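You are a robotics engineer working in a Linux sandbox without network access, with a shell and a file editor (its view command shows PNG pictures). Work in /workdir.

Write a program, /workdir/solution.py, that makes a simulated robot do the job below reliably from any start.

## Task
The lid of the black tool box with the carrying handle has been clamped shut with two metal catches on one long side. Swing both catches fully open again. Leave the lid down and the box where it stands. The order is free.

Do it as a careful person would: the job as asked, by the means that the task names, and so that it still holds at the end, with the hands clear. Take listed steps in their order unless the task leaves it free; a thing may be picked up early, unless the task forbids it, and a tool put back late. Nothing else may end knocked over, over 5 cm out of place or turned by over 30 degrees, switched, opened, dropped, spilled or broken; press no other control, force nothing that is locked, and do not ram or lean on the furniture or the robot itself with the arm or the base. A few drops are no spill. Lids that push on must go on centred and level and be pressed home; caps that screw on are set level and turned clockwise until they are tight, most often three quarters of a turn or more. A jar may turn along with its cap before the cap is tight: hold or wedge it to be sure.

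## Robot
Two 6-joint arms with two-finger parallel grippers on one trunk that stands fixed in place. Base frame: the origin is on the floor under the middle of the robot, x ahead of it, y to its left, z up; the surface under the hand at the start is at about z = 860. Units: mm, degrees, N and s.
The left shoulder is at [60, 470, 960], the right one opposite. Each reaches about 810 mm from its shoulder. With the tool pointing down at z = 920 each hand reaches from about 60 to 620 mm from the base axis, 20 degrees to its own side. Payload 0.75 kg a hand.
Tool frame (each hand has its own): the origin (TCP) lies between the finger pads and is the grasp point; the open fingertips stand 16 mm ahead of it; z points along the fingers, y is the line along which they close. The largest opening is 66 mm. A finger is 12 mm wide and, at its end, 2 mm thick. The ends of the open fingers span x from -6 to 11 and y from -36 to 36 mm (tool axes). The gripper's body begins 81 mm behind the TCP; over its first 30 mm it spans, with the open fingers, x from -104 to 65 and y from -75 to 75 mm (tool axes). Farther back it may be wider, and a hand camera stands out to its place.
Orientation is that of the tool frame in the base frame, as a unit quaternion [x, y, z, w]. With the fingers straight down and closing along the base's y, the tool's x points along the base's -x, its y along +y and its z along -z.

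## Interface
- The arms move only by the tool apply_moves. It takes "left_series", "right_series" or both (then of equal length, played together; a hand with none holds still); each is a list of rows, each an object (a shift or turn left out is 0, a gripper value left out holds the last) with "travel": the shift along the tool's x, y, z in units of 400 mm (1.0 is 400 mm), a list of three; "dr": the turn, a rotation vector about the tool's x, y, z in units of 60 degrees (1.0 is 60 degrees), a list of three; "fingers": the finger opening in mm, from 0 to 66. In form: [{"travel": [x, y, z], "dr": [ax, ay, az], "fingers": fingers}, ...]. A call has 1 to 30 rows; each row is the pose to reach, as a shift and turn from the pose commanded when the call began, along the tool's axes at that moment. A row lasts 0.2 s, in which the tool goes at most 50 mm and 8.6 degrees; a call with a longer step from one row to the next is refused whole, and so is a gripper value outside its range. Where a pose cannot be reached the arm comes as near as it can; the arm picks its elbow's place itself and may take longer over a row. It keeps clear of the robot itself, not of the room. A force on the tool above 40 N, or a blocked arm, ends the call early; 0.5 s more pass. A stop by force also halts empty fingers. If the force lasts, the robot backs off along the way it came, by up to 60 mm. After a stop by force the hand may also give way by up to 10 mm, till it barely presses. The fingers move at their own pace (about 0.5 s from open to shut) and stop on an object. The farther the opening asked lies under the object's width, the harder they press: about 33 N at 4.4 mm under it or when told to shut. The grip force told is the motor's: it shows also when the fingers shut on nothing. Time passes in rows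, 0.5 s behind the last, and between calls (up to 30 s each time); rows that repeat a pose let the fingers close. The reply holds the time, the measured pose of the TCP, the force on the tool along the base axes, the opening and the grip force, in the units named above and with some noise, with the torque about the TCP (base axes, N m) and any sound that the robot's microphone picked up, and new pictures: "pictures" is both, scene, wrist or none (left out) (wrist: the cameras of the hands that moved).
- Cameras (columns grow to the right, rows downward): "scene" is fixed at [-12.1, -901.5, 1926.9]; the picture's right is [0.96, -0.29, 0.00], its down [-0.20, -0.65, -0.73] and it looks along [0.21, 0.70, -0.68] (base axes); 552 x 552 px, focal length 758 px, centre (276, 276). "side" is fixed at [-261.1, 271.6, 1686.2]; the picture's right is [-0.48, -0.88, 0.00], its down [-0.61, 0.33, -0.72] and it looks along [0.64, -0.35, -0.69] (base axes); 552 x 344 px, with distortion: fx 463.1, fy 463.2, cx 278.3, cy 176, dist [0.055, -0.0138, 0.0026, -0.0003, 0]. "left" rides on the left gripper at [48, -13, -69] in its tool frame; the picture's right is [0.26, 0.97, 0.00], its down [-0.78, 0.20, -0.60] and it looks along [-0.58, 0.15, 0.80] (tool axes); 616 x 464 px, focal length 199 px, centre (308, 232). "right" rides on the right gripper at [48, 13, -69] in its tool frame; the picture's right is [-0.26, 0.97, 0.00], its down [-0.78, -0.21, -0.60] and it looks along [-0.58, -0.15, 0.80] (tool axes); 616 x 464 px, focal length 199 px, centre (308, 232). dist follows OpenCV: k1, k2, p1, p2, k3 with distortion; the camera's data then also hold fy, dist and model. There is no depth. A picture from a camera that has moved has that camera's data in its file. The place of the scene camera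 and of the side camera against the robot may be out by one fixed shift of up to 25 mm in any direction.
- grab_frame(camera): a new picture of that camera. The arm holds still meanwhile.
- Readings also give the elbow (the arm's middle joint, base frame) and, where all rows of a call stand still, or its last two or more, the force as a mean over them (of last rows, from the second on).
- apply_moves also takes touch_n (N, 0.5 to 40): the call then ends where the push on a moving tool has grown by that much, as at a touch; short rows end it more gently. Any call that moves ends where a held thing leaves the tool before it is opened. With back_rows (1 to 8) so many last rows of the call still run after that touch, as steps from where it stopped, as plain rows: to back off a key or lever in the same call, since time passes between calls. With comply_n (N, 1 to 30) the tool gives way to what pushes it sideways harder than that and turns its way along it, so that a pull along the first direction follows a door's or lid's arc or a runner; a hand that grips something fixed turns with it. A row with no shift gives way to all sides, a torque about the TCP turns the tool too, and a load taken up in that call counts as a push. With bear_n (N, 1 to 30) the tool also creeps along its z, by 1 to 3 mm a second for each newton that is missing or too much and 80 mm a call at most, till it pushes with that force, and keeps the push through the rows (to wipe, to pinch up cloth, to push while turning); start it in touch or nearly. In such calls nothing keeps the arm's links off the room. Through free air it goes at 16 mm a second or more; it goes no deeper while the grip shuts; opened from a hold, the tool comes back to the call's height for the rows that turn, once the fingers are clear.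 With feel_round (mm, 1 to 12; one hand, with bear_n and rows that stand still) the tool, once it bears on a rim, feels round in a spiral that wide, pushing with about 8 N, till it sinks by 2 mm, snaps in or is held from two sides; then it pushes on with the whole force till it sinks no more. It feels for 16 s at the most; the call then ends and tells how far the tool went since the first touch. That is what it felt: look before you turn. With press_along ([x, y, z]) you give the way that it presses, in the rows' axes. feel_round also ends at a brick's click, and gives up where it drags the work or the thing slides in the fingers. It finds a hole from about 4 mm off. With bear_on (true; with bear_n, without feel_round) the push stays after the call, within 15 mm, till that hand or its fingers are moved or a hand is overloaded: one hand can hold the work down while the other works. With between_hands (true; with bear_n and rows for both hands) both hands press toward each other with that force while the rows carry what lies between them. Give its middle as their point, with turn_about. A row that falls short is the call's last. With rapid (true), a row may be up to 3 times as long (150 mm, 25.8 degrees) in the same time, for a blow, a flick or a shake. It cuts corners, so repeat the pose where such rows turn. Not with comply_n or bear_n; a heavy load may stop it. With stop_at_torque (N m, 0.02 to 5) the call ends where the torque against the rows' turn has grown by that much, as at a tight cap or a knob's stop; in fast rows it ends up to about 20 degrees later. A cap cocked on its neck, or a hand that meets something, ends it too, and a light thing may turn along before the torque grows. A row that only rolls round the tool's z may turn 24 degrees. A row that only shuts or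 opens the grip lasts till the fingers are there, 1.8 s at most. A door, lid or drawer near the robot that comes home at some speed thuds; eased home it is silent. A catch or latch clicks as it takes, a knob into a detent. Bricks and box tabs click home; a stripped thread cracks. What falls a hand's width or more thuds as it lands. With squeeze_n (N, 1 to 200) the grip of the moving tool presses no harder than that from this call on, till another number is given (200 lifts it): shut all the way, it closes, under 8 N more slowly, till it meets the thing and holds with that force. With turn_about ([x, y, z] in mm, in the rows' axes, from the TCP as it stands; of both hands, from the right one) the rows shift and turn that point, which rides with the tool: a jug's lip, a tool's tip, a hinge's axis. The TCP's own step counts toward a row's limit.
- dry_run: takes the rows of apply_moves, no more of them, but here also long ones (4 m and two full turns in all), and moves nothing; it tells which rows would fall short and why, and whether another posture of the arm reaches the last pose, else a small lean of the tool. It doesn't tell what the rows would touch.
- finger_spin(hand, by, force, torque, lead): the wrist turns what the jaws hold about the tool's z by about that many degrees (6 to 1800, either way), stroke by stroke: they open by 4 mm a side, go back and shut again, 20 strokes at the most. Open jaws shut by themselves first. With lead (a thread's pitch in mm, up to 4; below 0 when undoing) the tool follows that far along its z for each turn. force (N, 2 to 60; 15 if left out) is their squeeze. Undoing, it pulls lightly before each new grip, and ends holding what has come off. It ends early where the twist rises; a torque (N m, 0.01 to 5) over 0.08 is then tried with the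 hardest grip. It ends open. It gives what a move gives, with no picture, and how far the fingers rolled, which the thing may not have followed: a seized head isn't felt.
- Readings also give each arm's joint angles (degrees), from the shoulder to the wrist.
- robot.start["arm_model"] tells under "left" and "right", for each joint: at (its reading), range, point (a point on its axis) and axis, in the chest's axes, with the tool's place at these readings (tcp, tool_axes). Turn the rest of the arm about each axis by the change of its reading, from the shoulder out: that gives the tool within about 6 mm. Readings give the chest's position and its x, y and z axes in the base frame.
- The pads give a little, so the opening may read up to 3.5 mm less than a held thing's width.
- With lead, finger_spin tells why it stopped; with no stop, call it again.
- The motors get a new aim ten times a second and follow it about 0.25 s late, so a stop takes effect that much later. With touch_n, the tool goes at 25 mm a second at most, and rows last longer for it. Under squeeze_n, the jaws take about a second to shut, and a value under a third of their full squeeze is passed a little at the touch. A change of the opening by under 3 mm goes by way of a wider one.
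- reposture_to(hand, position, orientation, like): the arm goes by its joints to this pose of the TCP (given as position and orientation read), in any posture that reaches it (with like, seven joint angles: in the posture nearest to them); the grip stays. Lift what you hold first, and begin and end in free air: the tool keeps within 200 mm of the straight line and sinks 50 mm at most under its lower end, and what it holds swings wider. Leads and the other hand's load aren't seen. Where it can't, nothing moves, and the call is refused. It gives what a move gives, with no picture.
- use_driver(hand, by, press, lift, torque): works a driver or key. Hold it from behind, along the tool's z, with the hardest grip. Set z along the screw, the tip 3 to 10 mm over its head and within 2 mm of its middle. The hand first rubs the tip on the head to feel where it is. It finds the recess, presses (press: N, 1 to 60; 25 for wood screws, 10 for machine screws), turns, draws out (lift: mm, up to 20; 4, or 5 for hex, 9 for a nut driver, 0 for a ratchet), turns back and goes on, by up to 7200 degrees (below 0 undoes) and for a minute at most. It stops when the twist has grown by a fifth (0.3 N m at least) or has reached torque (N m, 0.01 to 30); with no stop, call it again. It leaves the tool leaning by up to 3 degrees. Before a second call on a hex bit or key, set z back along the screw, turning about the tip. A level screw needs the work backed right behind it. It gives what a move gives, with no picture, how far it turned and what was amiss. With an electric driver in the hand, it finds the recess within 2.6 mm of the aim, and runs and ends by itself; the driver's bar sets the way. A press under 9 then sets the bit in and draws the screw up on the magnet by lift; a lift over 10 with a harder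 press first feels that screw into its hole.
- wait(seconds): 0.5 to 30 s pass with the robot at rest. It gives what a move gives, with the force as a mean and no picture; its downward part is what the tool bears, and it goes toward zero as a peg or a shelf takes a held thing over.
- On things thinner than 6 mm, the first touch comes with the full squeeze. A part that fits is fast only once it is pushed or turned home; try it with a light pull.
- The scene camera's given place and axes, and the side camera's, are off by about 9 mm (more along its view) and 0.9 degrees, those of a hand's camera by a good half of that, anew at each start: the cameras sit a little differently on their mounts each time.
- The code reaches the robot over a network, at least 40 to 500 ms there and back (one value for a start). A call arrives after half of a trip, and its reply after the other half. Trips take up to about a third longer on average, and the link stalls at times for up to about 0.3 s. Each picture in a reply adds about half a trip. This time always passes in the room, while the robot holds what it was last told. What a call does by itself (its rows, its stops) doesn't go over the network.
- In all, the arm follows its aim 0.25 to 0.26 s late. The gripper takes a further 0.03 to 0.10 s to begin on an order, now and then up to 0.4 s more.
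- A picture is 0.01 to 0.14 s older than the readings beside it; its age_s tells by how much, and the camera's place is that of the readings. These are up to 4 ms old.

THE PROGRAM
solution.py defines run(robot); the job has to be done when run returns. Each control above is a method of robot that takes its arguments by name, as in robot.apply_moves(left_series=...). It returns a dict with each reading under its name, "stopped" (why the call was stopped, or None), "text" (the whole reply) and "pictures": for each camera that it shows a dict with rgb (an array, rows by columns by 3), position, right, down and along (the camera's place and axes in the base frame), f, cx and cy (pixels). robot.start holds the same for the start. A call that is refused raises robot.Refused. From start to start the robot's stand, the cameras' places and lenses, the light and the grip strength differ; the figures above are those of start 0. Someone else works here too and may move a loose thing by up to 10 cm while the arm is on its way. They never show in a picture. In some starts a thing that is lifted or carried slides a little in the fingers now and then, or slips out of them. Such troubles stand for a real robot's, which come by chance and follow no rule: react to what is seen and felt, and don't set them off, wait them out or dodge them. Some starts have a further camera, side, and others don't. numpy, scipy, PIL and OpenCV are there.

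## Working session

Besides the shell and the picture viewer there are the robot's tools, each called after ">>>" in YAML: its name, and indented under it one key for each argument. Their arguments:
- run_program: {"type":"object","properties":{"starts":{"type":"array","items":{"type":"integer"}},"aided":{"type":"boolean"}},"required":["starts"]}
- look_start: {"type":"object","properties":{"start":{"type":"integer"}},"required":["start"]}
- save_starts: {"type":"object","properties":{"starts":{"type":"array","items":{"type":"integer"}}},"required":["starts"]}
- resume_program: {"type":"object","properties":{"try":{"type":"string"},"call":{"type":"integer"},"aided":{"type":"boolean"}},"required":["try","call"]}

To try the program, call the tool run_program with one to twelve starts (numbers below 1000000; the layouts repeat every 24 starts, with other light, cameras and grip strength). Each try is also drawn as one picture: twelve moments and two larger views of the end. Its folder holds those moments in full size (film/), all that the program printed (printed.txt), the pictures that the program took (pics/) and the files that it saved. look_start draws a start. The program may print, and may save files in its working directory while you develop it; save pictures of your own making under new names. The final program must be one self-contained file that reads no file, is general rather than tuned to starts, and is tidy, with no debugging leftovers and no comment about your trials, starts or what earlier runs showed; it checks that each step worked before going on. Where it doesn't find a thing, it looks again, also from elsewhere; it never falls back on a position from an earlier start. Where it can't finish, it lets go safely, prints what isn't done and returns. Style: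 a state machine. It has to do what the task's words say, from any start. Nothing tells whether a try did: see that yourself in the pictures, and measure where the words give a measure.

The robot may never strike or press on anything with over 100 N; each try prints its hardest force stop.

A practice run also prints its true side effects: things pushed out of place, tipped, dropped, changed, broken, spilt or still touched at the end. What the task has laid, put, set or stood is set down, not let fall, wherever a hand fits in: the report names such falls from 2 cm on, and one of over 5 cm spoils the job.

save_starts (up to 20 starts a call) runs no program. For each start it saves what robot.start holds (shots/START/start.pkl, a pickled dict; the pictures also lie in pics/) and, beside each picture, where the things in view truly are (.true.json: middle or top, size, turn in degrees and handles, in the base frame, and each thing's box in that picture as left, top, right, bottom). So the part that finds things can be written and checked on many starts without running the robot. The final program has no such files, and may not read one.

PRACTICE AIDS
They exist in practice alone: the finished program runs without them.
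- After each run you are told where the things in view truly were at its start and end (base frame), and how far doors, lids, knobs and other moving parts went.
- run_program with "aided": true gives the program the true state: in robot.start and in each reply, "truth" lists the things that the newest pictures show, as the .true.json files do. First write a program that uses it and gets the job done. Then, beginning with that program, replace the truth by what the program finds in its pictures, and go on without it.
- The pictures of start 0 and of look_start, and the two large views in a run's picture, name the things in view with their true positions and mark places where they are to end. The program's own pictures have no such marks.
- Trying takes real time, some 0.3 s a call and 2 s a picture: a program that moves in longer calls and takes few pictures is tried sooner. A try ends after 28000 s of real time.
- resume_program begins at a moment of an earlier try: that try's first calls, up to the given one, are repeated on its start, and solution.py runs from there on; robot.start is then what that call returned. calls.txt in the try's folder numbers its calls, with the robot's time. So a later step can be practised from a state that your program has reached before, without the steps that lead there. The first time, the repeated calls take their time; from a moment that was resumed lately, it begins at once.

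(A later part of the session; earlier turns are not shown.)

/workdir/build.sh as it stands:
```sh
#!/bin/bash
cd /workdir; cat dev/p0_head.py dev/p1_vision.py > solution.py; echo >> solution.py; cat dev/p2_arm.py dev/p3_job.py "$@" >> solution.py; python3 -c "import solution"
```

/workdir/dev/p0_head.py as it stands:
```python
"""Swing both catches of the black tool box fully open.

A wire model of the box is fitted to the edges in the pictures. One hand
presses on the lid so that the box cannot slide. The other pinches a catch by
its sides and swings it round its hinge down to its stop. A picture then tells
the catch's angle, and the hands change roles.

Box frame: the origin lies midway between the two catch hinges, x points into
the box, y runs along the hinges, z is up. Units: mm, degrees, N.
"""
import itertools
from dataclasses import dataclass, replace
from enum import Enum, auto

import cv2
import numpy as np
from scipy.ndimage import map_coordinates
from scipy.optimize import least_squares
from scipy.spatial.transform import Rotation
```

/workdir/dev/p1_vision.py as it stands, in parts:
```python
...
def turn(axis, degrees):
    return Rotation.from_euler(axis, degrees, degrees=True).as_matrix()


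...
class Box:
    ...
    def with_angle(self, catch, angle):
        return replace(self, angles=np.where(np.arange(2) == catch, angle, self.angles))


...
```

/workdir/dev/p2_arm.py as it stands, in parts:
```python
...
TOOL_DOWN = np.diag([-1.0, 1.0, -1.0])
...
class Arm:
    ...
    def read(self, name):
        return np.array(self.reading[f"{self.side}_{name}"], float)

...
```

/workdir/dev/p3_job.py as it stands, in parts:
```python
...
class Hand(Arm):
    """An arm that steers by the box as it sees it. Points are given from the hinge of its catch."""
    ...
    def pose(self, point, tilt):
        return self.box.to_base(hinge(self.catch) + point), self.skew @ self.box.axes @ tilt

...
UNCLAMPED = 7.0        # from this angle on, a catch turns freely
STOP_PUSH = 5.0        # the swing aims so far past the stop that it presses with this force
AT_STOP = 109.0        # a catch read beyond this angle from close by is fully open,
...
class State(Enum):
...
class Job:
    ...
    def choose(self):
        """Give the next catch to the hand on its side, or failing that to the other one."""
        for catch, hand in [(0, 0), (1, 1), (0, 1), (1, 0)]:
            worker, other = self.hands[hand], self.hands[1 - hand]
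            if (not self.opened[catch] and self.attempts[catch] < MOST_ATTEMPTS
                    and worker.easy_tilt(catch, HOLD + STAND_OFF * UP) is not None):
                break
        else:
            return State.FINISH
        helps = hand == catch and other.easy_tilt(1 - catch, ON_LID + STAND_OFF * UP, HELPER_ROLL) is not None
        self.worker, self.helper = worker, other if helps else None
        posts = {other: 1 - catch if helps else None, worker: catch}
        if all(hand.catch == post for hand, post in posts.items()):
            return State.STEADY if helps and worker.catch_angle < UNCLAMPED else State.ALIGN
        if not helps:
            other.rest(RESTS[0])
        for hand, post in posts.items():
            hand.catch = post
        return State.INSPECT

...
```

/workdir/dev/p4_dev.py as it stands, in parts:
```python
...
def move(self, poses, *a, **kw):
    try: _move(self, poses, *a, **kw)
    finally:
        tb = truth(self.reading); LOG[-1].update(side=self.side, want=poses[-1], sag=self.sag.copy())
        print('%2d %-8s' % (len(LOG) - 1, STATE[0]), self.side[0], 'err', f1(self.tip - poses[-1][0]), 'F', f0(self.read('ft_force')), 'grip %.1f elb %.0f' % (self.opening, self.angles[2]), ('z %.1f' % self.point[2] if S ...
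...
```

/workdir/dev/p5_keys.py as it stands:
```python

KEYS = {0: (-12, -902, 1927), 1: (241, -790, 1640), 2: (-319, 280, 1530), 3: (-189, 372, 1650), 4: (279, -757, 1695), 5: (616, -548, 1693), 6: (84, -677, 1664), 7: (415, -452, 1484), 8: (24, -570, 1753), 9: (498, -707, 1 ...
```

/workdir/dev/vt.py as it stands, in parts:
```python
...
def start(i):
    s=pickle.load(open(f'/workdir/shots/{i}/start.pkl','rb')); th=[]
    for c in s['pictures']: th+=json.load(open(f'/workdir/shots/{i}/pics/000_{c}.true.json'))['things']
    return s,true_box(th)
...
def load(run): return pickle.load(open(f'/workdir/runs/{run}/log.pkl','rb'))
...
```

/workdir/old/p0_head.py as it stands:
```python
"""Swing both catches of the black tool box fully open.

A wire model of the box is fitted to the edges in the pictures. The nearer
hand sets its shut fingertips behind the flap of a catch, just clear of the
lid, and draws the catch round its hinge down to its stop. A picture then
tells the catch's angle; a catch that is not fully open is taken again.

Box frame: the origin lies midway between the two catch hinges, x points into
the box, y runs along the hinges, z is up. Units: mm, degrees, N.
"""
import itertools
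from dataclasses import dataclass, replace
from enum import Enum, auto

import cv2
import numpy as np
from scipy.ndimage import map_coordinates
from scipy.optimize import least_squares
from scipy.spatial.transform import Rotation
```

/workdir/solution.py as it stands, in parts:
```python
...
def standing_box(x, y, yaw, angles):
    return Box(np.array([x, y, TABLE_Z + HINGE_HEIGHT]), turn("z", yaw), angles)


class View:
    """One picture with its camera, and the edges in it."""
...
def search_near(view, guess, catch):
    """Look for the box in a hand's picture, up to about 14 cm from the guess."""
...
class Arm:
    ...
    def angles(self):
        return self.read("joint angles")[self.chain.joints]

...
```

>>> run_program:
  starts: [48,51,54,49,52,55,57,50,53,58,64,71]
  aided: false

```text
start 48: the program ran to its end; ended at 156 s after 40 calls; force stops 0; side effects: none; picture: runs/024_start48/film.png
truly, at the start (base frame, mm): left catch middle [356.0, 184.0, 1012.0], turned to -0.0 degrees (shut 0.0, open 110.0); right catch middle [356.0, 16.0, 1012.0], turned to -0.0 degrees (shut 0.0, open 110.0); black spares box lid middle [449.0, 100.0, 1026.0], turned to -0.0 degrees (shut 0.0, open 105.0); black spares box middle [450.0, 100.0, 921.0], turned -90.0 degrees; belt speed switch middle [647.0, -451.0, 920.0], turned to -45.0 degrees (shut -45.0, open 45.0); lower belt switch middle [647.0, -390.0, 920.0], turned to 0.0 degrees (shut -50.0, open 50.0); upper belt switch middle [647.0, -329.0, 920.0], turned to 0.0 degrees (shut -50.0, open 50.0); upright clamp handle middle [757.0, 269.0, 1062.0], slid to 0.0 (shut 0.0, open -43.0)
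truly, at the end (base frame, mm): left catch middle [310.0, 184.0, 951.0], turned to 110.0 degrees (shut 0.0, open 110.0); right catch middle [310.0, 16.0, 951.0], turned to 110.0 degrees (shut 0.0, open 110.0); black spares box lid middle [451.0, 100.0, 1026.0], turned to -0.0 degrees (shut 0.0, open 105.0); belt speed switch middle [647.0, -451.0, 920.0], turned to -45.0 degrees (shut -45.0, open 45.0); lower belt switch middle [647.0, -390.0, 920.0], turned to 0.0 degrees (shut -50.0, open 50.0)
truly, parts that move: left catch turns from 0 (shut) to 110 (open) degrees: -0 at the start, -0 to 110 on the way, 110 at the end; right catch turns from 0 (shut) to 110 (open) degrees: -0 at the start, -0 to 110 on the way, 110 at the end; black spares box lid turns from 0 (shut) to 105 (open) degrees: -0 at the start, -0 to -0 on the way, -0 at the end; belt speed switch turns from -45 (shut) to 45 (open) degrees: -45 at the start, -45 to -45 on the way, -45 at the end; lower belt switch turns from -50 (shut) to 50 (open) degrees: 0 at the start, 0 to 0 on the way, 0 at the end; upper belt switch turns from -50 (shut) to 50 (open) degrees: 0 at the start, 0 to 0 on the way, 0 at the end; upright clamp handle slides from 0 (shut) to -43 (open) mm: 0 at the start, 0 to 0 on the way, 0 at the end; upright clamp screw turns from 0 (shut) to 3700 (open) degrees: 7.3 at the start, 7.3 to 7.3 on the way, 7.3 at the end
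The left catch is fully open.
The right catch is fully open.

start 51: the program ran to its end; ended at 160 s after 40 calls; force stops 0; side effects: none; picture: runs/024_start51/film.png
truly, at the start (base frame, mm): left catch middle [356.0, 184.0, 1012.0], turned to -0.0 degrees (shut 0.0, open 110.0); right catch middle [356.0, 16.0, 1012.0], turned to -0.0 degrees (shut 0.0, open 110.0); black spares box lid middle [449.0, 100.0, 1026.0], turned to -0.0 degrees (shut 0.0, open 105.0); black spares box middle [450.0, 100.0, 921.0], turned -90.0 degrees; belt speed switch middle [647.0, -451.0, 920.0], turned to -45.0 degrees (shut -45.0, open 45.0); lower belt switch middle [647.0, -390.0, 920.0], turned to 0.0 degrees (shut -50.0, open 50.0); upper belt switch middle [647.0, -329.0, 920.0], turned to 0.0 degrees (shut -50.0, open 50.0)
truly, at the end (base frame, mm): left catch middle [310.0, 185.0, 951.0], turned to 110.0 degrees (shut 0.0, open 110.0); right catch middle [310.0, 17.0, 951.0], turned to 110.0 degrees (shut 0.0, open 110.0); black spares box lid middle [451.0, 101.0, 1026.0], turned to -0.0 degrees (shut 0.0, open 105.0); belt speed switch middle [647.0, -451.0, 920.0], turned to -45.0 degrees (shut -45.0, open 45.0); lower belt switch middle [647.0, -390.0, 920.0], turned to 0.0 degrees (shut -50.0, open 50.0)
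truly, parts that move: left catch turns from 0 (shut) to 110 (open) degrees: -0 at the start, -0 to 110 on the way, 110 at the end; right catch turns from 0 (shut) to 110 (open) degrees: -0 at the start, -0 to 110 on the way, 110 at the end; black spares box lid turns from 0 (shut) to 105 (open) degrees: -0 at the start, -0 to -0 on the way, -0 at the end; belt speed switch turns from -45 (shut) to 45 (open) degrees: -45 at the start, -45 to -45 on the way, -45 at the end; lower belt switch turns from -50 (shut) to 50 (open) degrees: 0 at the start, 0 to 0 on the way, 0 at the end; upper belt switch turns from -50 (shut) to 50 (open) degrees: 0 at the start, 0 to 0 on the way, 0 at the end; upright clamp handle slides from 0 (shut) to -43 (open) mm: 0 at the start, 0 to 0 on the way, 0 at the end; upright clamp screw turns from 0 (shut) to 3700 (open) degrees: 7.3 at the start, 7.3 to 7.3 on the way, 7.3 at the end
The left catch is fully open.
The right catch is fully open.

start 54: the program ran to its end; ended at 161 s after 40 calls; force stops 0; side effects: none; picture: runs/024_start54/film.png
truly, at the start (base frame, mm): left catch middle [356.0, 184.0, 1012.0], turned to -0.0 degrees (shut 0.0, open 110.0); right catch middle [356.0, 16.0, 1012.0], turned to -0.0 degrees (shut 0.0, open 110.0); black spares box lid middle [449.0, 100.0, 1026.0], turned to -0.0 degrees (shut 0.0, open 105.0); black spares box middle [450.0, 100.0, 921.0], turned -90.0 degrees; belt speed switch middle [647.0, -451.0, 920.0], turned to -45.0 degrees (shut -45.0, open 45.0); lower belt switch middle [647.0, -390.0, 920.0], turned to 0.0 degrees (shut -50.0, open 50.0); upright clamp handle middle [757.0, 269.0, 1062.0], slid to 0.0 (shut 0.0, open -43.0); upper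 belt switch middle [647.0, -329.0, 920.0], turned to 0.0 degrees (shut -50.0, open 50.0)
truly, at the end (base frame, mm): left catch middle [309.0, 185.0, 951.0], turned to 110.0 degrees (shut 0.0, open 110.0); right catch middle [309.0, 17.0, 951.0], turned to 110.0 degrees (shut 0.0, open 110.0); black spares box lid middle [449.0, 101.0, 1026.0], turned to -0.0 degrees (shut 0.0, open 105.0); belt speed switch middle [647.0, -451.0, 920.0], turned to -45.0 degrees (shut -45.0, open 45.0); lower belt switch middle [647.0, -390.0, 920.0], turned to 0.0 degrees (shut -50.0, open 50.0)
truly, parts that move: left catch turns from 0 (shut) to 110 (open) degrees: -0 at the start, -0 to 110 on the way, 110 at the end; right catch turns from 0 (shut) to 110 (open) degrees: -0 at the start, -0 to 110 on the way, 110 at the end; black spares box lid turns from 0 (shut) to 105 (open) degrees: -0 at the start, -0 to -0 on the way, -0 at the end; belt speed switch turns from -45 (shut) to 45 (open) degrees: -45 at the start, -45 to -45 on the way, -45 at the end; lower belt switch turns from -50 (shut) to 50 (open) degrees: 0 at the start, 0 to 0 on the way, 0 at the end; upright clamp handle slides from 0 (shut) to -43 (open) mm: 0 at the start, 0 to 0 on the way, 0 at the end; upper belt switch turns from -50 (shut) to 50 (open) degrees: 0 at the start, 0 to 0 on the way, 0 at the end; upright clamp screw turns from 0 (shut) to 3700 (open) degrees: 7.3 at the start, 7.3 to 7.3 on the way, 7.3 at the end
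The left catch is fully open.
The right catch is fully open.

start 49: the program ran to its end; ended at 164 s after 40 calls; force stops 0; side effects: none; picture: runs/024_start49/film.png
truly, at the start (base frame, mm): left catch middle [406.0, 134.0, 1012.0], turned to -0.0 degrees (shut 0.0, open 110.0); right catch middle [406.0, -34.0, 1012.0], turned to -0.0 degrees (shut 0.0, open 110.0); black spares box lid middle [499.0, 50.0, 1026.0], turned to -0.0 degrees (shut 0.0, open 105.0); black spares box middle [500.0, 50.0, 921.0], turned -90.0 degrees
truly, at the end (base frame, mm): left catch middle [359.0, 134.0, 951.0], turned to 110.0 degrees (shut 0.0, open 110.0); right catch middle [359.0, -34.0, 951.0], turned to 110.0 degrees (shut 0.0, open 110.0)
truly, parts that move: left catch turns from 0 (shut) to 110 (open) degrees: -0 at the start, -0 to 110 on the way, 110 at the end; right catch turns from 0 (shut) to 110 (open) degrees: -0 at the start, -0 to 110 on the way, 110 at the end; black spares box lid turns from 0 (shut) to 105 (open) degrees: -0 at the start, -0 to -0 on the way, -0 at the end; upright clamp handle slides from 0 (shut) to -43 (open) mm: 0 at the start, 0 to 0 on the way, 0 at the end; upper belt switch turns from -50 (shut) to 50 (open) degrees: 0 at the start, 0 to 0 on the way, 0 at the end; upright clamp screw turns from 0 (shut) to 3700 (open) degrees: 7.3 at the start, 7.3 to 7.3 on the way, 7.3 at the end
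The left catch is fully open.
The right catch is fully open.

start 52: the program ran to its end; ended at 173 s after 40 calls; force stops 0; side effects: none; picture: runs/024_start52/film.png
truly, at the start (base frame, mm): left catch middle [406.0, 134.0, 1012.0], turned to -0.0 degrees (shut 0.0, open 110.0); right catch middle [406.0, -34.0, 1012.0], turned to -0.0 degrees (shut 0.0, open 110.0); black spares box lid middle [499.0, 50.0, 1026.0], turned to -0.0 degrees (shut 0.0, open 105.0); black spares box middle [500.0, 50.0, 921.0], turned -90.0 degrees
truly, at the end (base frame, mm): left catch middle [359.0, 134.0, 951.0], turned to 110.0 degrees (shut 0.0, open 110.0); right catch middle [359.0, -34.0, 951.0], turned to 110.0 degrees (shut 0.0, open 110.0)
truly, parts that move: left catch turns from 0 (shut) to 110 (open) degrees: -0 at the start, -0 to 110 on the way, 110 at the end; right catch turns from 0 (shut) to 110 (open) degrees: -0 at the start, -0 to 110 on the way, 110 at the end; black spares box lid turns from 0 (shut) to 105 (open) degrees: -0 at the start, -0 to -0 on the way, -0 at the end; upright clamp handle slides from 0 (shut) to -43 (open) mm: 0 at the start, 0 to 0 on the way, 0 at the end; upper belt switch turns from -50 (shut) to 50 (open) degrees: 0 at the start, 0 to 0 on the way, 0 at the end; upright clamp screw turns from 0 (shut) to 3700 (open) degrees: 7.3 at the start, 7.3 to 7.3 on the way, 7.3 at the end
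The left catch is fully open.
The right catch is fully open.

start 55: the program ran to its end; ended at 155 s after 40 calls; force stops 0; side effects: none; picture: runs/024_start55/film.png
truly, at the start (base frame, mm): left catch middle [406.0, 134.0, 1012.0], turned to -0.0 degrees (shut 0.0, open 110.0); right catch middle [406.0, -34.0, 1012.0], turned to -0.0 degrees (shut 0.0, open 110.0)
truly, at the end (base frame, mm): left catch middle [360.0, 134.0, 951.0], turned to 110.0 degrees (shut 0.0, open 110.0); right catch middle [359.0, -34.0, 951.0], turned to 110.0 degrees (shut 0.0, open 110.0)
truly, parts that move: left catch turns from 0 (shut) to 110 (open) degrees: -0 at the start, -0 to 110 on the way, 110 at the end; right catch turns from 0 (shut) to 110 (open) degrees: -0 at the start, -0 to 110 on the way, 110 at the end; black spares box lid turns from 0 (shut) to 105 (open) degrees: -0 at the start, -0 to -0 on the way, -0 at the end; upright clamp handle slides from 0 (shut) to -43 (open) mm: 0 at the start, 0 to 0 on the way, 0 at the end; upper belt switch turns from -50 (shut) to 50 (open) degrees: 0 at the start, 0 to 0 on the way, 0 at the end; upright clamp screw turns from 0 (shut) to 3700 (open) degrees: 7.3 at the start, 7.3 to 7.3 on the way, 7.3 at the end; upright clamp pad slides from -58 (shut) to 42 (open) mm: 0.1 at the start, 0.1 to 0.1 on the way, 0.1 at the end
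The left catch is fully open.
The right catch is fully open.

start 57: the program ran to its end; ended at 171 s after 42 calls; force stops 0; side effects: none; picture: runs/024_start57/film.png
truly, at the start (base frame, mm): left catch middle [406.0, 134.0, 1012.0], turned to -0.0 degrees (shut 0.0, open 110.0); right catch middle [406.0, -34.0, 1012.0], turned to -0.0 degrees (shut 0.0, open 110.0); black spares box lid middle [499.0, 50.0, 1026.0], turned to -0.0 degrees (shut 0.0, open 105.0); black spares box middle [500.0, 50.0, 921.0], turned -90.0 degrees
truly, at the end (base frame, mm): left catch middle [359.0, 134.0, 951.0], turned to 110.0 degrees (shut 0.0, open 110.0); right catch middle [359.0, -34.0, 951.0], turned to 110.0 degrees (shut 0.0, open 110.0)
truly, parts that move: left catch turns from 0 (shut) to 110 (open) degrees: -0 at the start, -0 to 110 on the way, 110 at the end; right catch turns from 0 (shut) to 110 (open) degrees: -0 at the start, -0 to 110 on the way, 110 at the end; black spares box lid turns from 0 (shut) to 105 (open) degrees: -0 at the start, -0 to -0 on the way, -0 at the end; upright clamp handle slides from 0 (shut) to -43 (open) mm: 0 at the start, 0 to 0 on the way, 0 at the end; upper belt switch turns from -50 (shut) to 50 (open) degrees: 0 at the start, 0 to 0 on the way, 0 at the end; upright clamp screw turns from 0 (shut) to 3700 (open) degrees: 7.3 at the start, 7.3 to 7.3 on the way, 7.3 at the end; upright clamp pad slides from -58 (shut) to 42 (open) mm: 0.1 at the start, 0.1 to 0.1 on the way, 0.1 at the end
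The left catch is fully open.
The right catch is fully open.

start 50: the program ran to its end; ended at 167 s after 40 calls; force stops 0; side effects: none; picture: runs/024_start50/film.png
truly, at the start (base frame, mm): left catch middle [406.0, 184.0, 1012.0], turned to -0.0 degrees (shut 0.0, open 110.0); right catch middle [406.0, 16.0, 1012.0], turned to -0.0 degrees (shut 0.0, open 110.0); black spares box lid middle [499.0, 100.0, 1026.0], turned to -0.0 degrees (shut 0.0, open 105.0); black spares box middle [500.0, 100.0, 921.0], turned -90.0 degrees
truly, at the end (base frame, mm): left catch middle [361.0, 182.0, 951.0], turned to 110.0 degrees (shut 0.0, open 110.0); right catch middle [364.0, 14.0, 951.0], turned to 110.0 degrees (shut 0.0, open 110.0); black spares box lid middle [504.0, 100.0, 1026.0], turned to -0.0 degrees (shut 0.0, open 105.0)
truly, parts that move: left catch turns from 0 (shut) to 110 (open) degrees: -0 at the start, -0 to 110 on the way, 110 at the end; right catch turns from 0 (shut) to 110 (open) degrees: -0 at the start, -0 to 110 on the way, 110 at the end; black spares box lid turns from 0 (shut) to 105 (open) degrees: -0 at the start, -0 to -0 on the way, -0 at the end; upright clamp handle slides from 0 (shut) to -43 (open) mm: 0 at the start, 0 to 0 on the way, 0 at the end; upright clamp screw turns from 0 (shut) to 3700 (open) degrees: 7.3 at the start, 7.3 to 7.3 on the way, 7.3 at the end; upper belt switch turns from -50 (shut) to 50 (open) degrees: 0 at the start, 0 to 0 on the way, 0 at the end; upright clamp pad slides from -58 (shut) to 42 (open) mm: 0.1 at the start, 0.1 to 0.1 on the way, 0.1 at the end
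The left catch is fully open.
The right catch is fully open.

start 53: the program ran to its end; ended at 204 s after 50 calls; force stops 0; side effects: none; picture: runs/024_start53/film.png
truly, at the start (base frame, mm): left catch middle [406.0, 184.0, 1012.0], turned to -0.0 degrees (shut 0.0, open 110.0); right catch middle [406.0, 16.0, 1012.0], turned to -0.0 degrees (shut 0.0, open 110.0); black spares box lid middle [499.0, 100.0, 1026.0], turned to -0.0 degrees (shut 0.0, open 105.0); black spares box middle [500.0, 100.0, 921.0], turned -90.0 degrees
truly, at the end (base frame, mm): left catch middle [361.0, 186.0, 951.0], turned to 110.0 degrees (shut 0.0, open 110.0); right catch middle [362.0, 18.0, 951.0], turned to 110.0 degrees (shut 0.0, open 110.0); black spares box lid middle [503.0, 102.0, 1026.0], turned to -0.0 degrees (shut 0.0, open 105.0)
truly, parts that move: left catch turns from 0 (shut) to 110 (open) degrees: -0 at the start, -0 to 110 on the way, 110 at the end; right catch turns from 0 (shut) to 110 (open) degrees: -0 at the start, -0 to 110 on the way, 110 at the end; black spares box lid turns from 0 (shut) to 105 (open) degrees: -0 at the start, -0 to -0 on the way, -0 at the end; upright clamp handle slides from 0 (shut) to -43 (open) mm: 0 at the start, 0 to 0 on the way, 0 at the end; upper belt switch turns from -50 (shut) to 50 (open) degrees: 0 at the start, 0 to 0 on the way, 0 at the end; upright clamp screw turns from 0 (shut) to 3700 (open) degrees: 7.3 at the start, 7.3 to 7.3 on the way, 7.3 at the end
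The left catch is fully open.
The right catch is fully open.

start 58: the program ran to its end; ended at 174 s after 41 calls; force stops 0; side effects: none; picture: runs/024_start58/film.png
truly, at the start (base frame, mm): left catch middle [406.0, 184.0, 1012.0], turned to -0.0 degrees (shut 0.0, open 110.0); right catch middle [406.0, 16.0, 1012.0], turned to -0.0 degrees (shut 0.0, open 110.0); black spares box lid middle [499.0, 100.0, 1026.0], turned to -0.0 degrees (shut 0.0, open 105.0); black spares box middle [500.0, 100.0, 921.0], turned -90.0 degrees
truly, at the end (base frame, mm): left catch middle [359.0, 183.0, 951.0], turned to 110.0 degrees (shut 0.0, open 110.0); right catch middle [359.0, 15.0, 951.0], turned to 110.0 degrees (shut 0.0, open 110.0); black spares box lid middle [500.0, 100.0, 1026.0], turned to -0.0 degrees (shut 0.0, open 105.0)
truly, parts that move: left catch turns from 0 (shut) to 110 (open) degrees: -0 at the start, -0 to 110 on the way, 110 at the end; right catch turns from 0 (shut) to 110 (open) degrees: -0 at the start, -0 to 110 on the way, 110 at the end; black spares box lid turns from 0 (shut) to 105 (open) degrees: -0 at the start, -0 to -0 on the way, -0 at the end; upright clamp handle slides from 0 (shut) to -43 (open) mm: 0 at the start, 0 to 0 on the way, 0 at the end; upper belt switch turns from -50 (shut) to 50 (open) degrees: 0 at the start, 0 to 0 on the way, 0 at the end; upright clamp screw turns from 0 (shut) to 3700 (open) degrees: 7.3 at the start, 7.3 to 7.3 on the way, 7.3 at the end; upright clamp pad slides from -58 (shut) to 42 (open) mm: 0.1 at the start, 0.1 to 0.1 on the way, 0.1 at the end
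The left catch is fully open.
The right catch is fully open.

start 64: the program ran to its end; ended at 174 s after 40 calls; force stops 0; side effects: none; picture: runs/024_start64/film.png
truly, at the start (base frame, mm): left catch middle [406.0, 184.0, 1012.0], turned to -0.0 degrees (shut 0.0, open 110.0); right catch middle [406.0, 16.0, 1012.0], turned to -0.0 degrees (shut 0.0, open 110.0); black spares box lid middle [499.0, 100.0, 1026.0], turned to -0.0 degrees (shut 0.0, open 105.0); black spares box middle [500.0, 100.0, 921.0], turned -90.0 degrees
truly, at the end (base frame, mm): left catch middle [359.0, 183.0, 951.0], turned to 110.0 degrees (shut 0.0, open 110.0); right catch middle [360.0, 15.0, 951.0], turned to 110.0 degrees (shut 0.0, open 110.0); black spares box lid middle [500.0, 100.0, 1026.0], turned to -0.0 degrees (shut 0.0, open 105.0)
truly, parts that move: left catch turns from 0 (shut) to 110 (open) degrees: -0 at the start, -0 to 110 on the way, 110 at the end; right catch turns from 0 (shut) to 110 (open) degrees: -0 at the start, -0 to 110 on the way, 110 at the end; black spares box lid turns from 0 (shut) to 105 (open) degrees: -0 at the start, -0 to -0 on the way, -0 at the end; upright clamp handle slides from 0 (shut) to -43 (open) mm: 0 at the start, 0 to 0 on the way, 0 at the end; upper belt switch turns from -50 (shut) to 50 (open) degrees: 0 at the start, 0 to 0 on the way, 0 at the end; upright clamp screw turns from 0 (shut) to 3700 (open) degrees: 7.3 at the start, 7.3 to 7.3 on the way, 7.3 at the end; upright clamp pad slides from -58 (shut) to 42 (open) mm: 0.1 at the start, 0.1 to 0.1 on the way, 0.1 at the end
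The left catch is fully open.
The right catch is fully open.

start 71: the program ran to its end; ended at 196 s after 49 calls; force stops 0; side effects: none; picture: runs/024_start71/film.png
truly, at the start (base frame, mm): left catch middle [406.0, 184.0, 1012.0], turned to -0.0 degrees (shut 0.0, open 110.0); right catch middle [406.0, 16.0, 1012.0], turned to -0.0 degrees (shut 0.0, open 110.0); black spares box lid middle [499.0, 100.0, 1026.0], turned to -0.0 degrees (shut 0.0, open 105.0); black spares box middle [500.0, 100.0, 921.0], turned -90.0 degrees
truly, at the end (base frame, mm): left catch middle [366.0, 187.0, 951.0], turned to 110.0 degrees (shut 0.0, open 110.0); right catch middle [369.0, 19.0, 951.0], turned to 110.0 degrees (shut 0.0, open 110.0); black spares box lid middle [508.0, 105.0, 1026.0], turned to -0.0 degrees (shut 0.0, open 105.0)
truly, parts that move: left catch turns from 0 (shut) to 110 (open) degrees: -0 at the start, -0 to 110 on the way, 110 at the end; right catch turns from 0 (shut) to 110 (open) degrees: -0 at the start, -0 to 110 on the way, 110 at the end; black spares box lid turns from 0 (shut) to 105 (open) degrees: -0 at the start, -0 to -0 on the way, -0 at the end; upright clamp handle slides from 0 (shut) to -43 (open) mm: 0 at the start, 0 to 0 on the way, 0 at the end; upright clamp screw turns from 0 (shut) to 3700 (open) degrees: 7.3 at the start, 7.3 to 7.3 on the way, 7.3 at the end; upright clamp pad slides from -58 (shut) to 42 (open) mm: 0.1 at the start, 0.1 to 0.1 on the way, 0.1 at the end
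The left catch is fully open.
The right catch is fully open.
```

```bash
cd /workdir && cut -c1-60 runs/024_start71/calls.txt | sed -n '28,44p'; ./build.sh dev/p4_dev.py
```

```text
28 110.9 s apply_moves
29 115.0 s apply_moves
30 117.1 s apply_moves
31 125.0 s apply_moves
32 126.3 s apply_moves
33 129.2 s apply_moves
34 134.0 s apply_moves
35 136.3 s apply_moves
36 138.2 s apply_moves
37 140.3 s apply_moves
38 147.4 s apply_moves
39 154.5 s apply_moves
40 158.3 s apply_moves
41 162.5 s apply_moves
42 164.4 s apply_moves
43 165.7 s apply_moves
44 168.6 s apply_moves
```

>>> run_program:
  starts: [53,71]
  aided: true

```text
start 53: the program ran to its end; ended at 164 s after 40 calls; force stops 0; side effects: none; picture: runs/025_start53/film.png
truly, at the start (base frame, mm): left catch middle [406.0, 184.0, 1012.0], turned to -0.0 degrees (shut 0.0, open 110.0); right catch middle [406.0, 16.0, 1012.0], turned to -0.0 degrees (shut 0.0, open 110.0); black spares box lid middle [499.0, 100.0, 1026.0], turned to -0.0 degrees (shut 0.0, open 105.0); black spares box middle [500.0, 100.0, 921.0], turned -90.0 degrees
truly, at the end (base frame, mm): left catch middle [360.0, 183.0, 951.0], turned to 110.0 degrees (shut 0.0, open 110.0); right catch middle [363.0, 15.0, 951.0], turned to 110.0 degrees (shut 0.0, open 110.0); black spares box lid middle [502.0, 102.0, 1026.0], turned to -0.0 degrees (shut 0.0, open 105.0)
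truly, parts that move: left catch turns from 0 (shut) to 110 (open) degrees: -0 at the start, -0 to 110 on the way, 110 at the end; right catch turns from 0 (shut) to 110 (open) degrees: -0 at the start, -0 to 110 on the way, 110 at the end; black spares box lid turns from 0 (shut) to 105 (open) degrees: -0 at the start, -0 to -0 on the way, -0 at the end; upright clamp handle slides from 0 (shut) to -43 (open) mm: 0 at the start, 0 to 0 on the way, 0 at the end; upper belt switch turns from -50 (shut) to 50 (open) degrees: 0 at the start, 0 to 0 on the way, 0 at the end; upright clamp screw turns from 0 (shut) to 3700 (open) degrees: 7.3 at the start, 7.3 to 7.3 on the way, 7.3 at the end

start 71: the program ran to its end; ended at 159 s after 40 calls; force stops 0; side effects: none; picture: runs/025_start71/film.png
truly, at the start (base frame, mm): left catch middle [406.0, 184.0, 1012.0], turned to -0.0 degrees (shut 0.0, open 110.0); right catch middle [406.0, 16.0, 1012.0], turned to -0.0 degrees (shut 0.0, open 110.0); black spares box lid middle [499.0, 100.0, 1026.0], turned to -0.0 degrees (shut 0.0, open 105.0); black spares box middle [500.0, 100.0, 921.0], turned -90.0 degrees
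truly, at the end (base frame, mm): left catch middle [360.0, 183.0, 951.0], turned to 110.0 degrees (shut 0.0, open 110.0); right catch middle [360.0, 15.0, 951.0], turned to 110.0 degrees (shut 0.0, open 110.0); black spares box lid middle [501.0, 99.0, 1026.0], turned to -0.0 degrees (shut 0.0, open 105.0)
truly, parts that move: left catch turns from 0 (shut) to 110 (open) degrees: -0 at the start, -0 to 110 on the way, 110 at the end; right catch turns from 0 (shut) to 110 (open) degrees: -0 at the start, -0 to 110 on the way, 110 at the end; black spares box lid turns from 0 (shut) to 105 (open) degrees: -0 at the start, -0 to -0 on the way, -0 at the end; upright clamp handle slides from 0 (shut) to -43 (open) mm: 0 at the start, 0 to 0 on the way, 0 at the end; upright clamp screw turns from 0 (shut) to 3700 (open) degrees: 7.3 at the start, 7.3 to 7.3 on the way, 7.3 at the end; upright clamp pad slides from -58 (shut) to 42 (open) mm: 0.1 at the start, 0.1 to 0.1 on the way, 0.1 at the end
```

```bash
cd /workdir && ./build.sh; python3 dev/stats.py 025; for s in 53 71; do echo == $s; awk '/steady +l/{p=1} p' runs/025_start$s/out.txt | grep -v -E 'fingers|finish' | sed -E 's/rot \([^)]*\)//; s/ m 0.00//' | cut -c1-125 | head -32; done
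```

```text
025_start53 ev 225 m 0.64 j 3 ae 1.9 F 25ster lid [82.7 82.5 88.9 88.8] al 4 (-0.6 63 @18) (-4.9 67 @15) g [26.9, 25.5] a [110.6, 110.6] mv 2/1.0 end [110. 110.] []
025_start71 ev 209 m 0.66 j 3 ae 4.5 F 31uncr lid [86.9 86.9 85.7 85.6] al 4 (-2.3 61 @15) (-5.6 63 @16) g [27.4, 24.1] a [110.3, 110.4] mv 2/0.3 end [110. 110.] []
== 53
24 steady   l err (0.5 -2.7 2.2) F (-14 7 -7) grip 0.0 elb 87 z 132.2 true (403.5 100.0 -0.3 110.0 -0.0)
25 steady   l err (0.7 0.4 11.8) F (2 -2 20) grip 0.0 elb 96 z 88.9 true (403.5 100.0 -0.3 110.0 -0.0)
26 steady   l err (1.3 0.3 15.0) F (4 -1 23) grip 0.0 elb 97 z 88.8 true (404.0 100.0 -0.0 110.0 -0.0)
27 align    r err (2.5 -0.1 -1.6) F (-8 -17 -4) grip 66.1 elb 58  true (404.0 100.0 -0.0 110.0 -0.0)
      tip (-27.6 -6.4 97.4) jump (1.0 -1.2 -1.5)  yaw 0.1 ang (110.2 1.9) ev 313 0.78
28 align    r err (-0.6 0.0 -1.5) F (-3 -5 2) grip 66.1 elb 59  true (404.0 100.0 -0.0 110.0 -0.0)
      tip (-2.1 -0.8 65.8) jump (2.2 -0.9 1.3)  yaw 0.1 ang (110.2 0.0) ev 305 0.79
30 unclamp  r err (0.6 0.4 1.3) F (9 23 2) grip 29.4 elb 62  true (404.0 100.0 -0.0 110.0 15.6)
      tip (-22.5 0.2 63.4) jump (-1.4 0.0 0.3)  yaw 0.1 ang (110.2 15.4) ev 225 0.64
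31 swing    r err (-9.1 4.0 1.4) F (-10 -10 5) grip 25.5 elb 79  true (406.5 100.0 1.0 110.0 110.0)
33 check    r err (1.1 0.2 4.7) F (5 16 -2) grip 65.8 elb 81  true (406.5 100.0 1.0 110.0 110.0)
      tip (-86.9 -8.6 0.2) jump (-2.8 -1.2 1.4)  yaw 0.1 ang (111.2 110.6) ev 487 0.72
34 check    r err (-0.6 1.9 -0.2) F (-4 -20 -10) grip 65.8 elb 58  true (406.5 100.0 1.0 110.0 110.0)
35 check    l err (0.9 0.9 -1.5) F (0 -1 -9) grip 0.0 elb 90  true (406.5 100.0 1.0 110.0 110.0)
37 inspect  r err (-0.0 -1.8 1.8) F (1 1 -7) grip 65.8 elb 58  true (406.5 100.0 1.0 110.0 110.0)
      tip (-112.6 -20.1 162.8) jump (-2.6 6.7 1.0)  yaw 0.1 ang (109.3 109.4) ev 451 0.92
38 inspect  l err (-1.3 0.9 -1.0) F (7 -8 3) grip 66.1 elb 95  true (406.5 100.0 1.0 110.0 110.0)
      tip (-111.3 28.4 160.7) jump (-0.1 2.5 1.6)  yaw 0.1 ang (109.4 109.8) ev 455 0.91
The left catch is fully open.
The right catch is fully open.
== 71
24 steady   l err (2.6 1.0 2.3) F (-4 2 1) grip 0.0 elb 87 z 132.3 true (404.0 100.0 -0.0 110.0 -0.0)
25 steady   l err (-1.0 0.9 8.8) F (4 -0 18) grip 0.0 elb 97 z 85.7 true (404.0 99.0 -0.0 110.0 -0.0)
26 steady   l err (-0.9 0.8 15.2) F (-3 5 17) grip 0.0 elb 98 z 85.6 true (404.0 99.0 -0.0 110.0 -0.0)
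27 align    r err (1.3 -0.5 -3.4) F (-3 -7 -0) grip 65.9 elb 59  true (404.0 99.0 -0.0 110.0 -0.0)
      tip (-32.5 -3.3 97.0) jump (-1.9 2.3 -0.1)  yaw 0.1 ang (111.1 2.2) ev 282 0.68
28 align    r err (-1.0 -1.6 -3.4) F (-2 -2 4) grip 65.9 elb 60  true (404.0 99.0 -0.0 110.0 -0.0)
      tip (-3.6 -1.1 62.8) jump (1.3 0.5 0.3)  yaw 0.1 ang (111.1 0.0) ev 209 0.66
30 unclamp  r err (-0.1 -0.0 0.6) F (12 28 6) grip 29.2 elb 64  true (404.0 99.0 -0.0 110.0 16.2)
      tip (-22.5 0.4 59.1) jump (-0.4 0.4 0.7)  yaw 0.1 ang (111.1 15.8) ev 243 0.69
31 swing    r err (-6.2 0.3 -1.2) F (-5 5 8) grip 24.1 elb 80  true (405.0 99.0 -0.0 110.0 110.0)
33 check    r err (-0.2 -2.4 -0.7) F (8 21 -2) grip 65.9 elb 82  true (405.0 99.0 -0.0 110.0 110.0)
      tip (-81.6 -9.5 -2.5) jump (-2.3 1.4 1.5)  yaw 0.1 ang (110.8 110.4) ev 472 0.67
34 check    r err (-1.8 1.5 1.7) F (-5 -21 -10) grip 65.9 elb 58  true (405.0 99.0 -0.0 110.0 110.0)
35 check    l err (-1.4 1.1 -2.4) F (0 -1 -10) grip 0.0 elb 91  true (405.0 99.0 -0.0 110.0 110.0)
37 inspect  r err (0.6 0.4 0.3) F (-1 1 -9) grip 65.9 elb 58  true (405.0 99.0 -0.0 110.0 110.0)
      tip (-106.0 -28.0 160.7) jump (3.4 -3.4 0.5)  yaw 0.1 ang (109.3 109.6) ev 485 0.95
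38 inspect  l err (-1.3 0.8 -1.4) F (5 -5 -2) grip 65.9 elb 96  true (405.0 99.0 -0.0 110.0 110.0)
      tip (-111.7 26.0 161.5) jump (-0.4 0.2 2.8)  yaw 0.1 ang (105.5 109.6) ev 493 0.91
The left catch is fully open.
The right catch is fully open.
```

```bash
cd /workdir && ls runs/024_start71/pics | grep right.png | tr '\n' ' '; echo; ls runs/024_start53/pics | grep png | tr '\n' ' '; python3 - <<'E'
import glob,cv2,numpy as np
rows=[]
for s in (71,53):
    f=sorted(glob.glob(f'/workdir/runs/024_start{s}/pics/*right.png'))
    sel=f[-8:-1] if s==71 else f[-9:-2]
    print([x[-13:-10] for x in sel])
    ims=[cv2.putText(cv2.resize(cv2.imread(x)[20:340,160:480],(240,240)),x[-13:-10],(4,16),0,0.5,(0,255,255)) for x in sel[:3]+sel[4:]]
    rows.append(np.hstack(ims))
cv2.imwrite('/workdir/v/z.jpg',np.vstack(rows))
E
cmp solution.py old/solution_final1.py && echo same
```

```text
000_right.png 002_right.png 008_right.png 032_right.png 040_right.png 041_right.png 044_right.png 049_right.png 054_right.png 057_right.png 058_right.png 063_right.png 066_right.png 
000_left.png 000_right.png 000_scene.png 000_side.png 001_left.png 002_right.png 004_scene.png 005_side.png 006_left.png 008_right.png 016_left.png 018_left.png 021_left.png 025_left.png 030_left.png 032_right.png 040_right.png 041_right.png 044_right.png 048_right.png 053_right.png 054_left.png 056_right.png 057_right.png 059_right.png 064_right.png 066_right.png 068_left.png ['041', '044', '049', '054', '057', '058', '063']
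['041', '044', '048', '053', '056', '057', '059']
same
```

View /workdir/v/z.jpg

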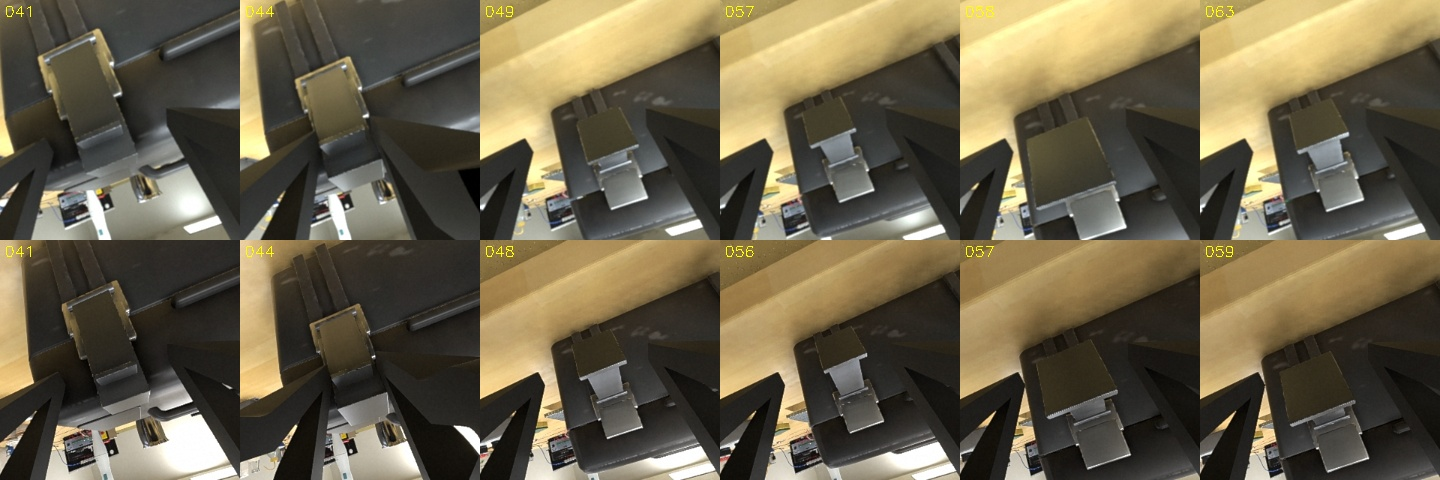

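```bash
cd /workdir && python3 - <<'E'
import json,cv2,numpy as np
from solution import *
for s,ks in ((71,('049','054','057','063')),(53,('048','053','056','064'))):
    for k in ks:
        b=f'runs/024_start{s}/pics/{k}_right'; j=json.load(open(b+'.json')); j=j.get('camera',j) if isinstance(j.get('camera'),dict) else j
        if 'along' not in j: print(j); break
        j['rgb']=cv2.imread(b+'.png')[...,::-1]
        f=search_near(View(j),standing_box(405,100,0,np.array([110.,110.])),1)
        print(s,k,f.origin.round(),f.angles.round(1),round(f.evidence),np.round(f.catch_match,2))
E
```

```text
71 049 [404.  88. 961.] [110.5 107. ] 440 [0.91 0.68]
71 054 [394.  99. 963.] [109.1 106.8] 432 [0.91 0.92]
71 057 [402.  89. 961.] [111.2 106.9] 527 [0.86 0.72]
71 063 [404.  90. 962.] [111.2 109.9] 509 [0.85 0.75]
53 048 [384. 119. 971.] [112.5 108.2] 495 [0.78 0.7 ]
53 053 [397. 113. 974.] [109.3 107.9] 450 [0.91 0.93]
53 056 [384. 119. 971.] [110.3 108.2] 569 [0.89 0.75]
53 064 [385. 122. 972.] [112.1 110.7] 592 [0.84 0.73]
```

```bash
cd /workdir && python3 - <<'E'
p='dev/p3_job.py'; s=open(p).read()
s=s.replace("return State.STEADY if helps and worker.catch_angle < UNCLAMPED else State.ALIGN","return State.STEADY if helps else State.ALIGN")
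s=s.replace("STOP_PUSH = 5.0 ","STOP_PUSH = 6.0 ")
open(p,'w').write(s)
E
cat > dev/p5_faults.py <<'E'
FAULT = [None]; COUNT = {}
def nth(name):
    COUNT[name] = COUNT.get(name, 0) + 1; return COUNT[name]
_st = search_table
def search_table(*a):
    b = _st(*a); return replace(b, evidence=0) if FAULT[0] == 10 else b
_sd = Job.steady
def steady(self):
    d = {(7, 1): [-70, 60, 0], (7, 2): [35, 50, 0], (7, 4): [14, -14, 0]}.get((FAULT[0], nth('steady')))
    if d:
        print('FAULT shift', d)
        for h in self.hands: h.box = replace(h.box, origin=h.box.origin + d)
    return _sd(self)
Job.steady = steady
_al = Job.align
def align(self):
    if FAULT[0] == 10 and nth('align') == 1:
        print('FAULT force stop'); h = self.worker; t = turn('x', -20) @ turn('y', -25) @ TOOL_DOWN
        h.move([h.pose(np.array([60, 20, 130.]), t)]); h.move([h.pose(np.array([60, 20, 20.]), t)], 5, touching=True)
    return _al(self)
Job.align = align
_tc = Hand.turn_catch
def turn_catch(self, angle, **o):
    n = nth('turn')
    if (FAULT[0], n) == (10, 4): return _tc(self, 95, **o), setattr(self, 'box', self.box.with_angle(self.catch, 110))
    _tc(self, angle, **o)
Hand.turn_catch = turn_catch
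_run2 = run
def run(robot):
    FAULT[0] = {v: k for k, v in KEYS.items()}.get(tuple(round(float(x)) for x in robot.start['pictures']['scene']['position']))
    _run2(robot)
E
./build.sh dev/p4_dev.py dev/p5_keys.py dev/p5_faults.py
```

```text
(no output)
```

>>> run_program:
  starts: [7,10]
  aided: true

```text
start 7: the program ran to its end; ended at 275 s after 67 calls; force stops 0; side effects: none; picture: runs/026_start7/film.png
truly, at the start (base frame, mm): left catch middle [406.0, 134.0, 1012.0], turned to -0.0 degrees (shut 0.0, open 110.0); right catch middle [406.0, -34.0, 1012.0], turned to -0.0 degrees (shut 0.0, open 110.0); black spares box lid middle [499.0, 50.0, 1026.0], turned to -0.0 degrees (shut 0.0, open 105.0); black spares box middle [500.0, 50.0, 921.0], turned -90.0 degrees
truly, at the end (base frame, mm): left catch middle [359.0, 135.0, 951.0], turned to 110.0 degrees (shut 0.0, open 110.0); right catch middle [359.0, -33.0, 951.0], turned to 110.0 degrees (shut 0.0, open 110.0)
truly, parts that move: left catch turns from 0 (shut) to 110 (open) degrees: -0 at the start, -0 to 110 on the way, 110 at the end; right catch turns from 0 (shut) to 110 (open) degrees: -0 at the start, -0 to 110 on the way, 110 at the end; black spares box lid turns from 0 (shut) to 105 (open) degrees: -0 at the start, -0 to -0 on the way, -0 at the end; upright clamp handle slides from 0 (shut) to -43 (open) mm: 0 at the start, 0 to 0 on the way, 0 at the end; upright clamp screw turns from 0 (shut) to 3700 (open) degrees: 7.3 at the start, 7.3 to 7.3 on the way, 7.3 at the end; upright clamp pad slides from -58 (shut) to 42 (open) mm: 0.1 at the start, 0.1 to 0.1 on the way, 0.1 at the end; dispenser trigger turns from 0 (shut) to 8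 (open) degrees: -0 at the start, -0 to -0 on the way, -0 at the end; upper belt switch turns from -50 (shut) to 50 (open) degrees: 0 at the start, 0 to 0 on the way, 0 at the end
FAULT shift [-70, 60, 0]
STEADY: the right hand does not rest on the lid
FAULT shift [35, 50, 0]
ALIGN: the left catch is not where it was expected
FAULT shift [14, -14, 0]

start 10: the program ran to its end; ended at 348 s after 86 calls; force stops 1, the hardest at 40 N; side effects: none; picture: runs/026_start10/film.png
truly, at the start (base frame, mm): left catch middle [406.0, 184.0, 1012.0], turned to -0.0 degrees (shut 0.0, open 110.0); right catch middle [406.0, 16.0, 1012.0], turned to -0.0 degrees (shut 0.0, open 110.0); black spares box lid middle [499.0, 100.0, 1026.0], turned to -0.0 degrees (shut 0.0, open 105.0); black spares box middle [500.0, 100.0, 921.0], turned -90.0 degrees
truly, at the end (base frame, mm): left catch middle [360.0, 183.0, 951.0], turned to 110.0 degrees (shut 0.0, open 110.0); right catch middle [359.0, 15.0, 951.0], turned to 110.0 degrees (shut 0.0, open 110.0); black spares box lid middle [500.0, 98.0, 1026.0], turned to -0.0 degrees (shut 0.0, open 105.0)
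truly, parts that move: left catch turns from 0 (shut) to 110 (open) degrees: -0 at the start, -0 to 110 on the way, 110 at the end; right catch turns from 0 (shut) to 110 (open) degrees: -0 at the start, -0 to 110 on the way, 110 at the end; black spares box lid turns from 0 (shut) to 105 (open) degrees: -0 at the start, -0 to -0 on the way, -0 at the end; upright clamp handle slides from 0 (shut) to -43 (open) mm: 0 at the start, 0 to 0 on the way, 0 at the end; upper belt switch turns from -50 (shut) to 50 (open) degrees: 0 at the start, 0 to 0 on the way, 0 at the end; upright clamp screw turns from 0 (shut) to 3700 (open) degrees: 7.3 at the start, 7.3 to 7.3 on the way, 7.3 at the end; upright clamp pad slides from -58 (shut) to 42 (open) mm: 0.1 at the start, 0.1 to 0.1 on the way, 0.1 at the end
INSPECT: the box stands elsewhere
FAULT force stop
ALIGN: stopped in row 17 (left hand): the force on the tool passed its limit at 40 N (the readings are from after the stop); the commanded pose is now the measured one
INSPECT: the box stands elsewhere
CHECK: the right catch is not where it was expected
INSPECT: the box stands elsewhere
```

```bash
cd /workdir && ./build.sh; cp solution.py old/solution_final2.py; python3 dev/stats.py 026 | cut -c1-260; grep -E 'recover +[lr] err' runs/026_start10/out.txt | cut -c1-50
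```

```text
026_start10 ev 235 m 0.23 j 6 ae 19.3 F 30uncr lid [80.2 80.1 98.9 80.  79.9 87.6 87.6 88.6 88.5] al 7 (-3.2 64 @16) (-1.0 70 @16) g [25.2, 27.4, 25.4] a [110.3, 106.8, 110.5] mv 3/0.7 end [110. 110.] ['INSPECT: the box stands elsewhere', 'FAULT force stop', '
026_start7 ev -201 m 0.23 j 19 ae 2.5 F 31uncr lid [67.4 42.  98.5 79.7 79.4 79.1 78.9] al 5 (-1.7 64 @17) (-3.4 61 @18) g [27.8, 25.2] a [110.5, 110.0] mv 2/0.3 end [110. 110.] ['FAULT shift [-70, 60, 0]', 'STEADY: the right hand does not rest on the lid', 'F
 6 recover  l err (-2.9 2.2 0.3) F (-10 0 -13) gri
 7 recover  r err (-0.7 -0.1 1.6) F (-1 -2 -8) gri
16 recover  l err (1.5 -0.7 -2.9) F (-0 -2 -10) gr
17 recover  l err (-0.2 3.5 1.6) F (3 -2 -7) grip 
18 recover  r err (-1.1 -4.0 5.2) F (-1 -2 -11) gr
21 recover  r err (-1.8 0.2 2.3) F (-1 2 -10) grip
25 recover  l err (0.5 3.0 3.9) F (-10 -1 -15) gri
26 recover  r err (-1.6 0.1 -2.5) F (0 -2 6) grip 
56 recover  r err (-2.0 2.0 0.2) F (-4 -24 -12) gr
58 recover  r err (-2.0 1.3 2.6) F (-10 2 -13) gri
59 recover  l err (-1.0 0.7 -4.0) F (-0 -2 -10) gr
61 recover  l err (0.6 2.1 2.2) F (1 -1 -10) grip 
65 recover  r err (-0.4 0.7 1.2) F (-10 2 -13) gri
66 recover  l err (-0.7 -0.5 1.0) F (1 2 7) grip 6
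```

```bash
cd /workdir && cmp solution.py old/solution_final2.py && ! grep -n -E 'truth|pickle|open\(|FAULT|LOG' solution.py && tail -4 solution.py
```

```text
def run(robot):
    Job(robot).run()
```

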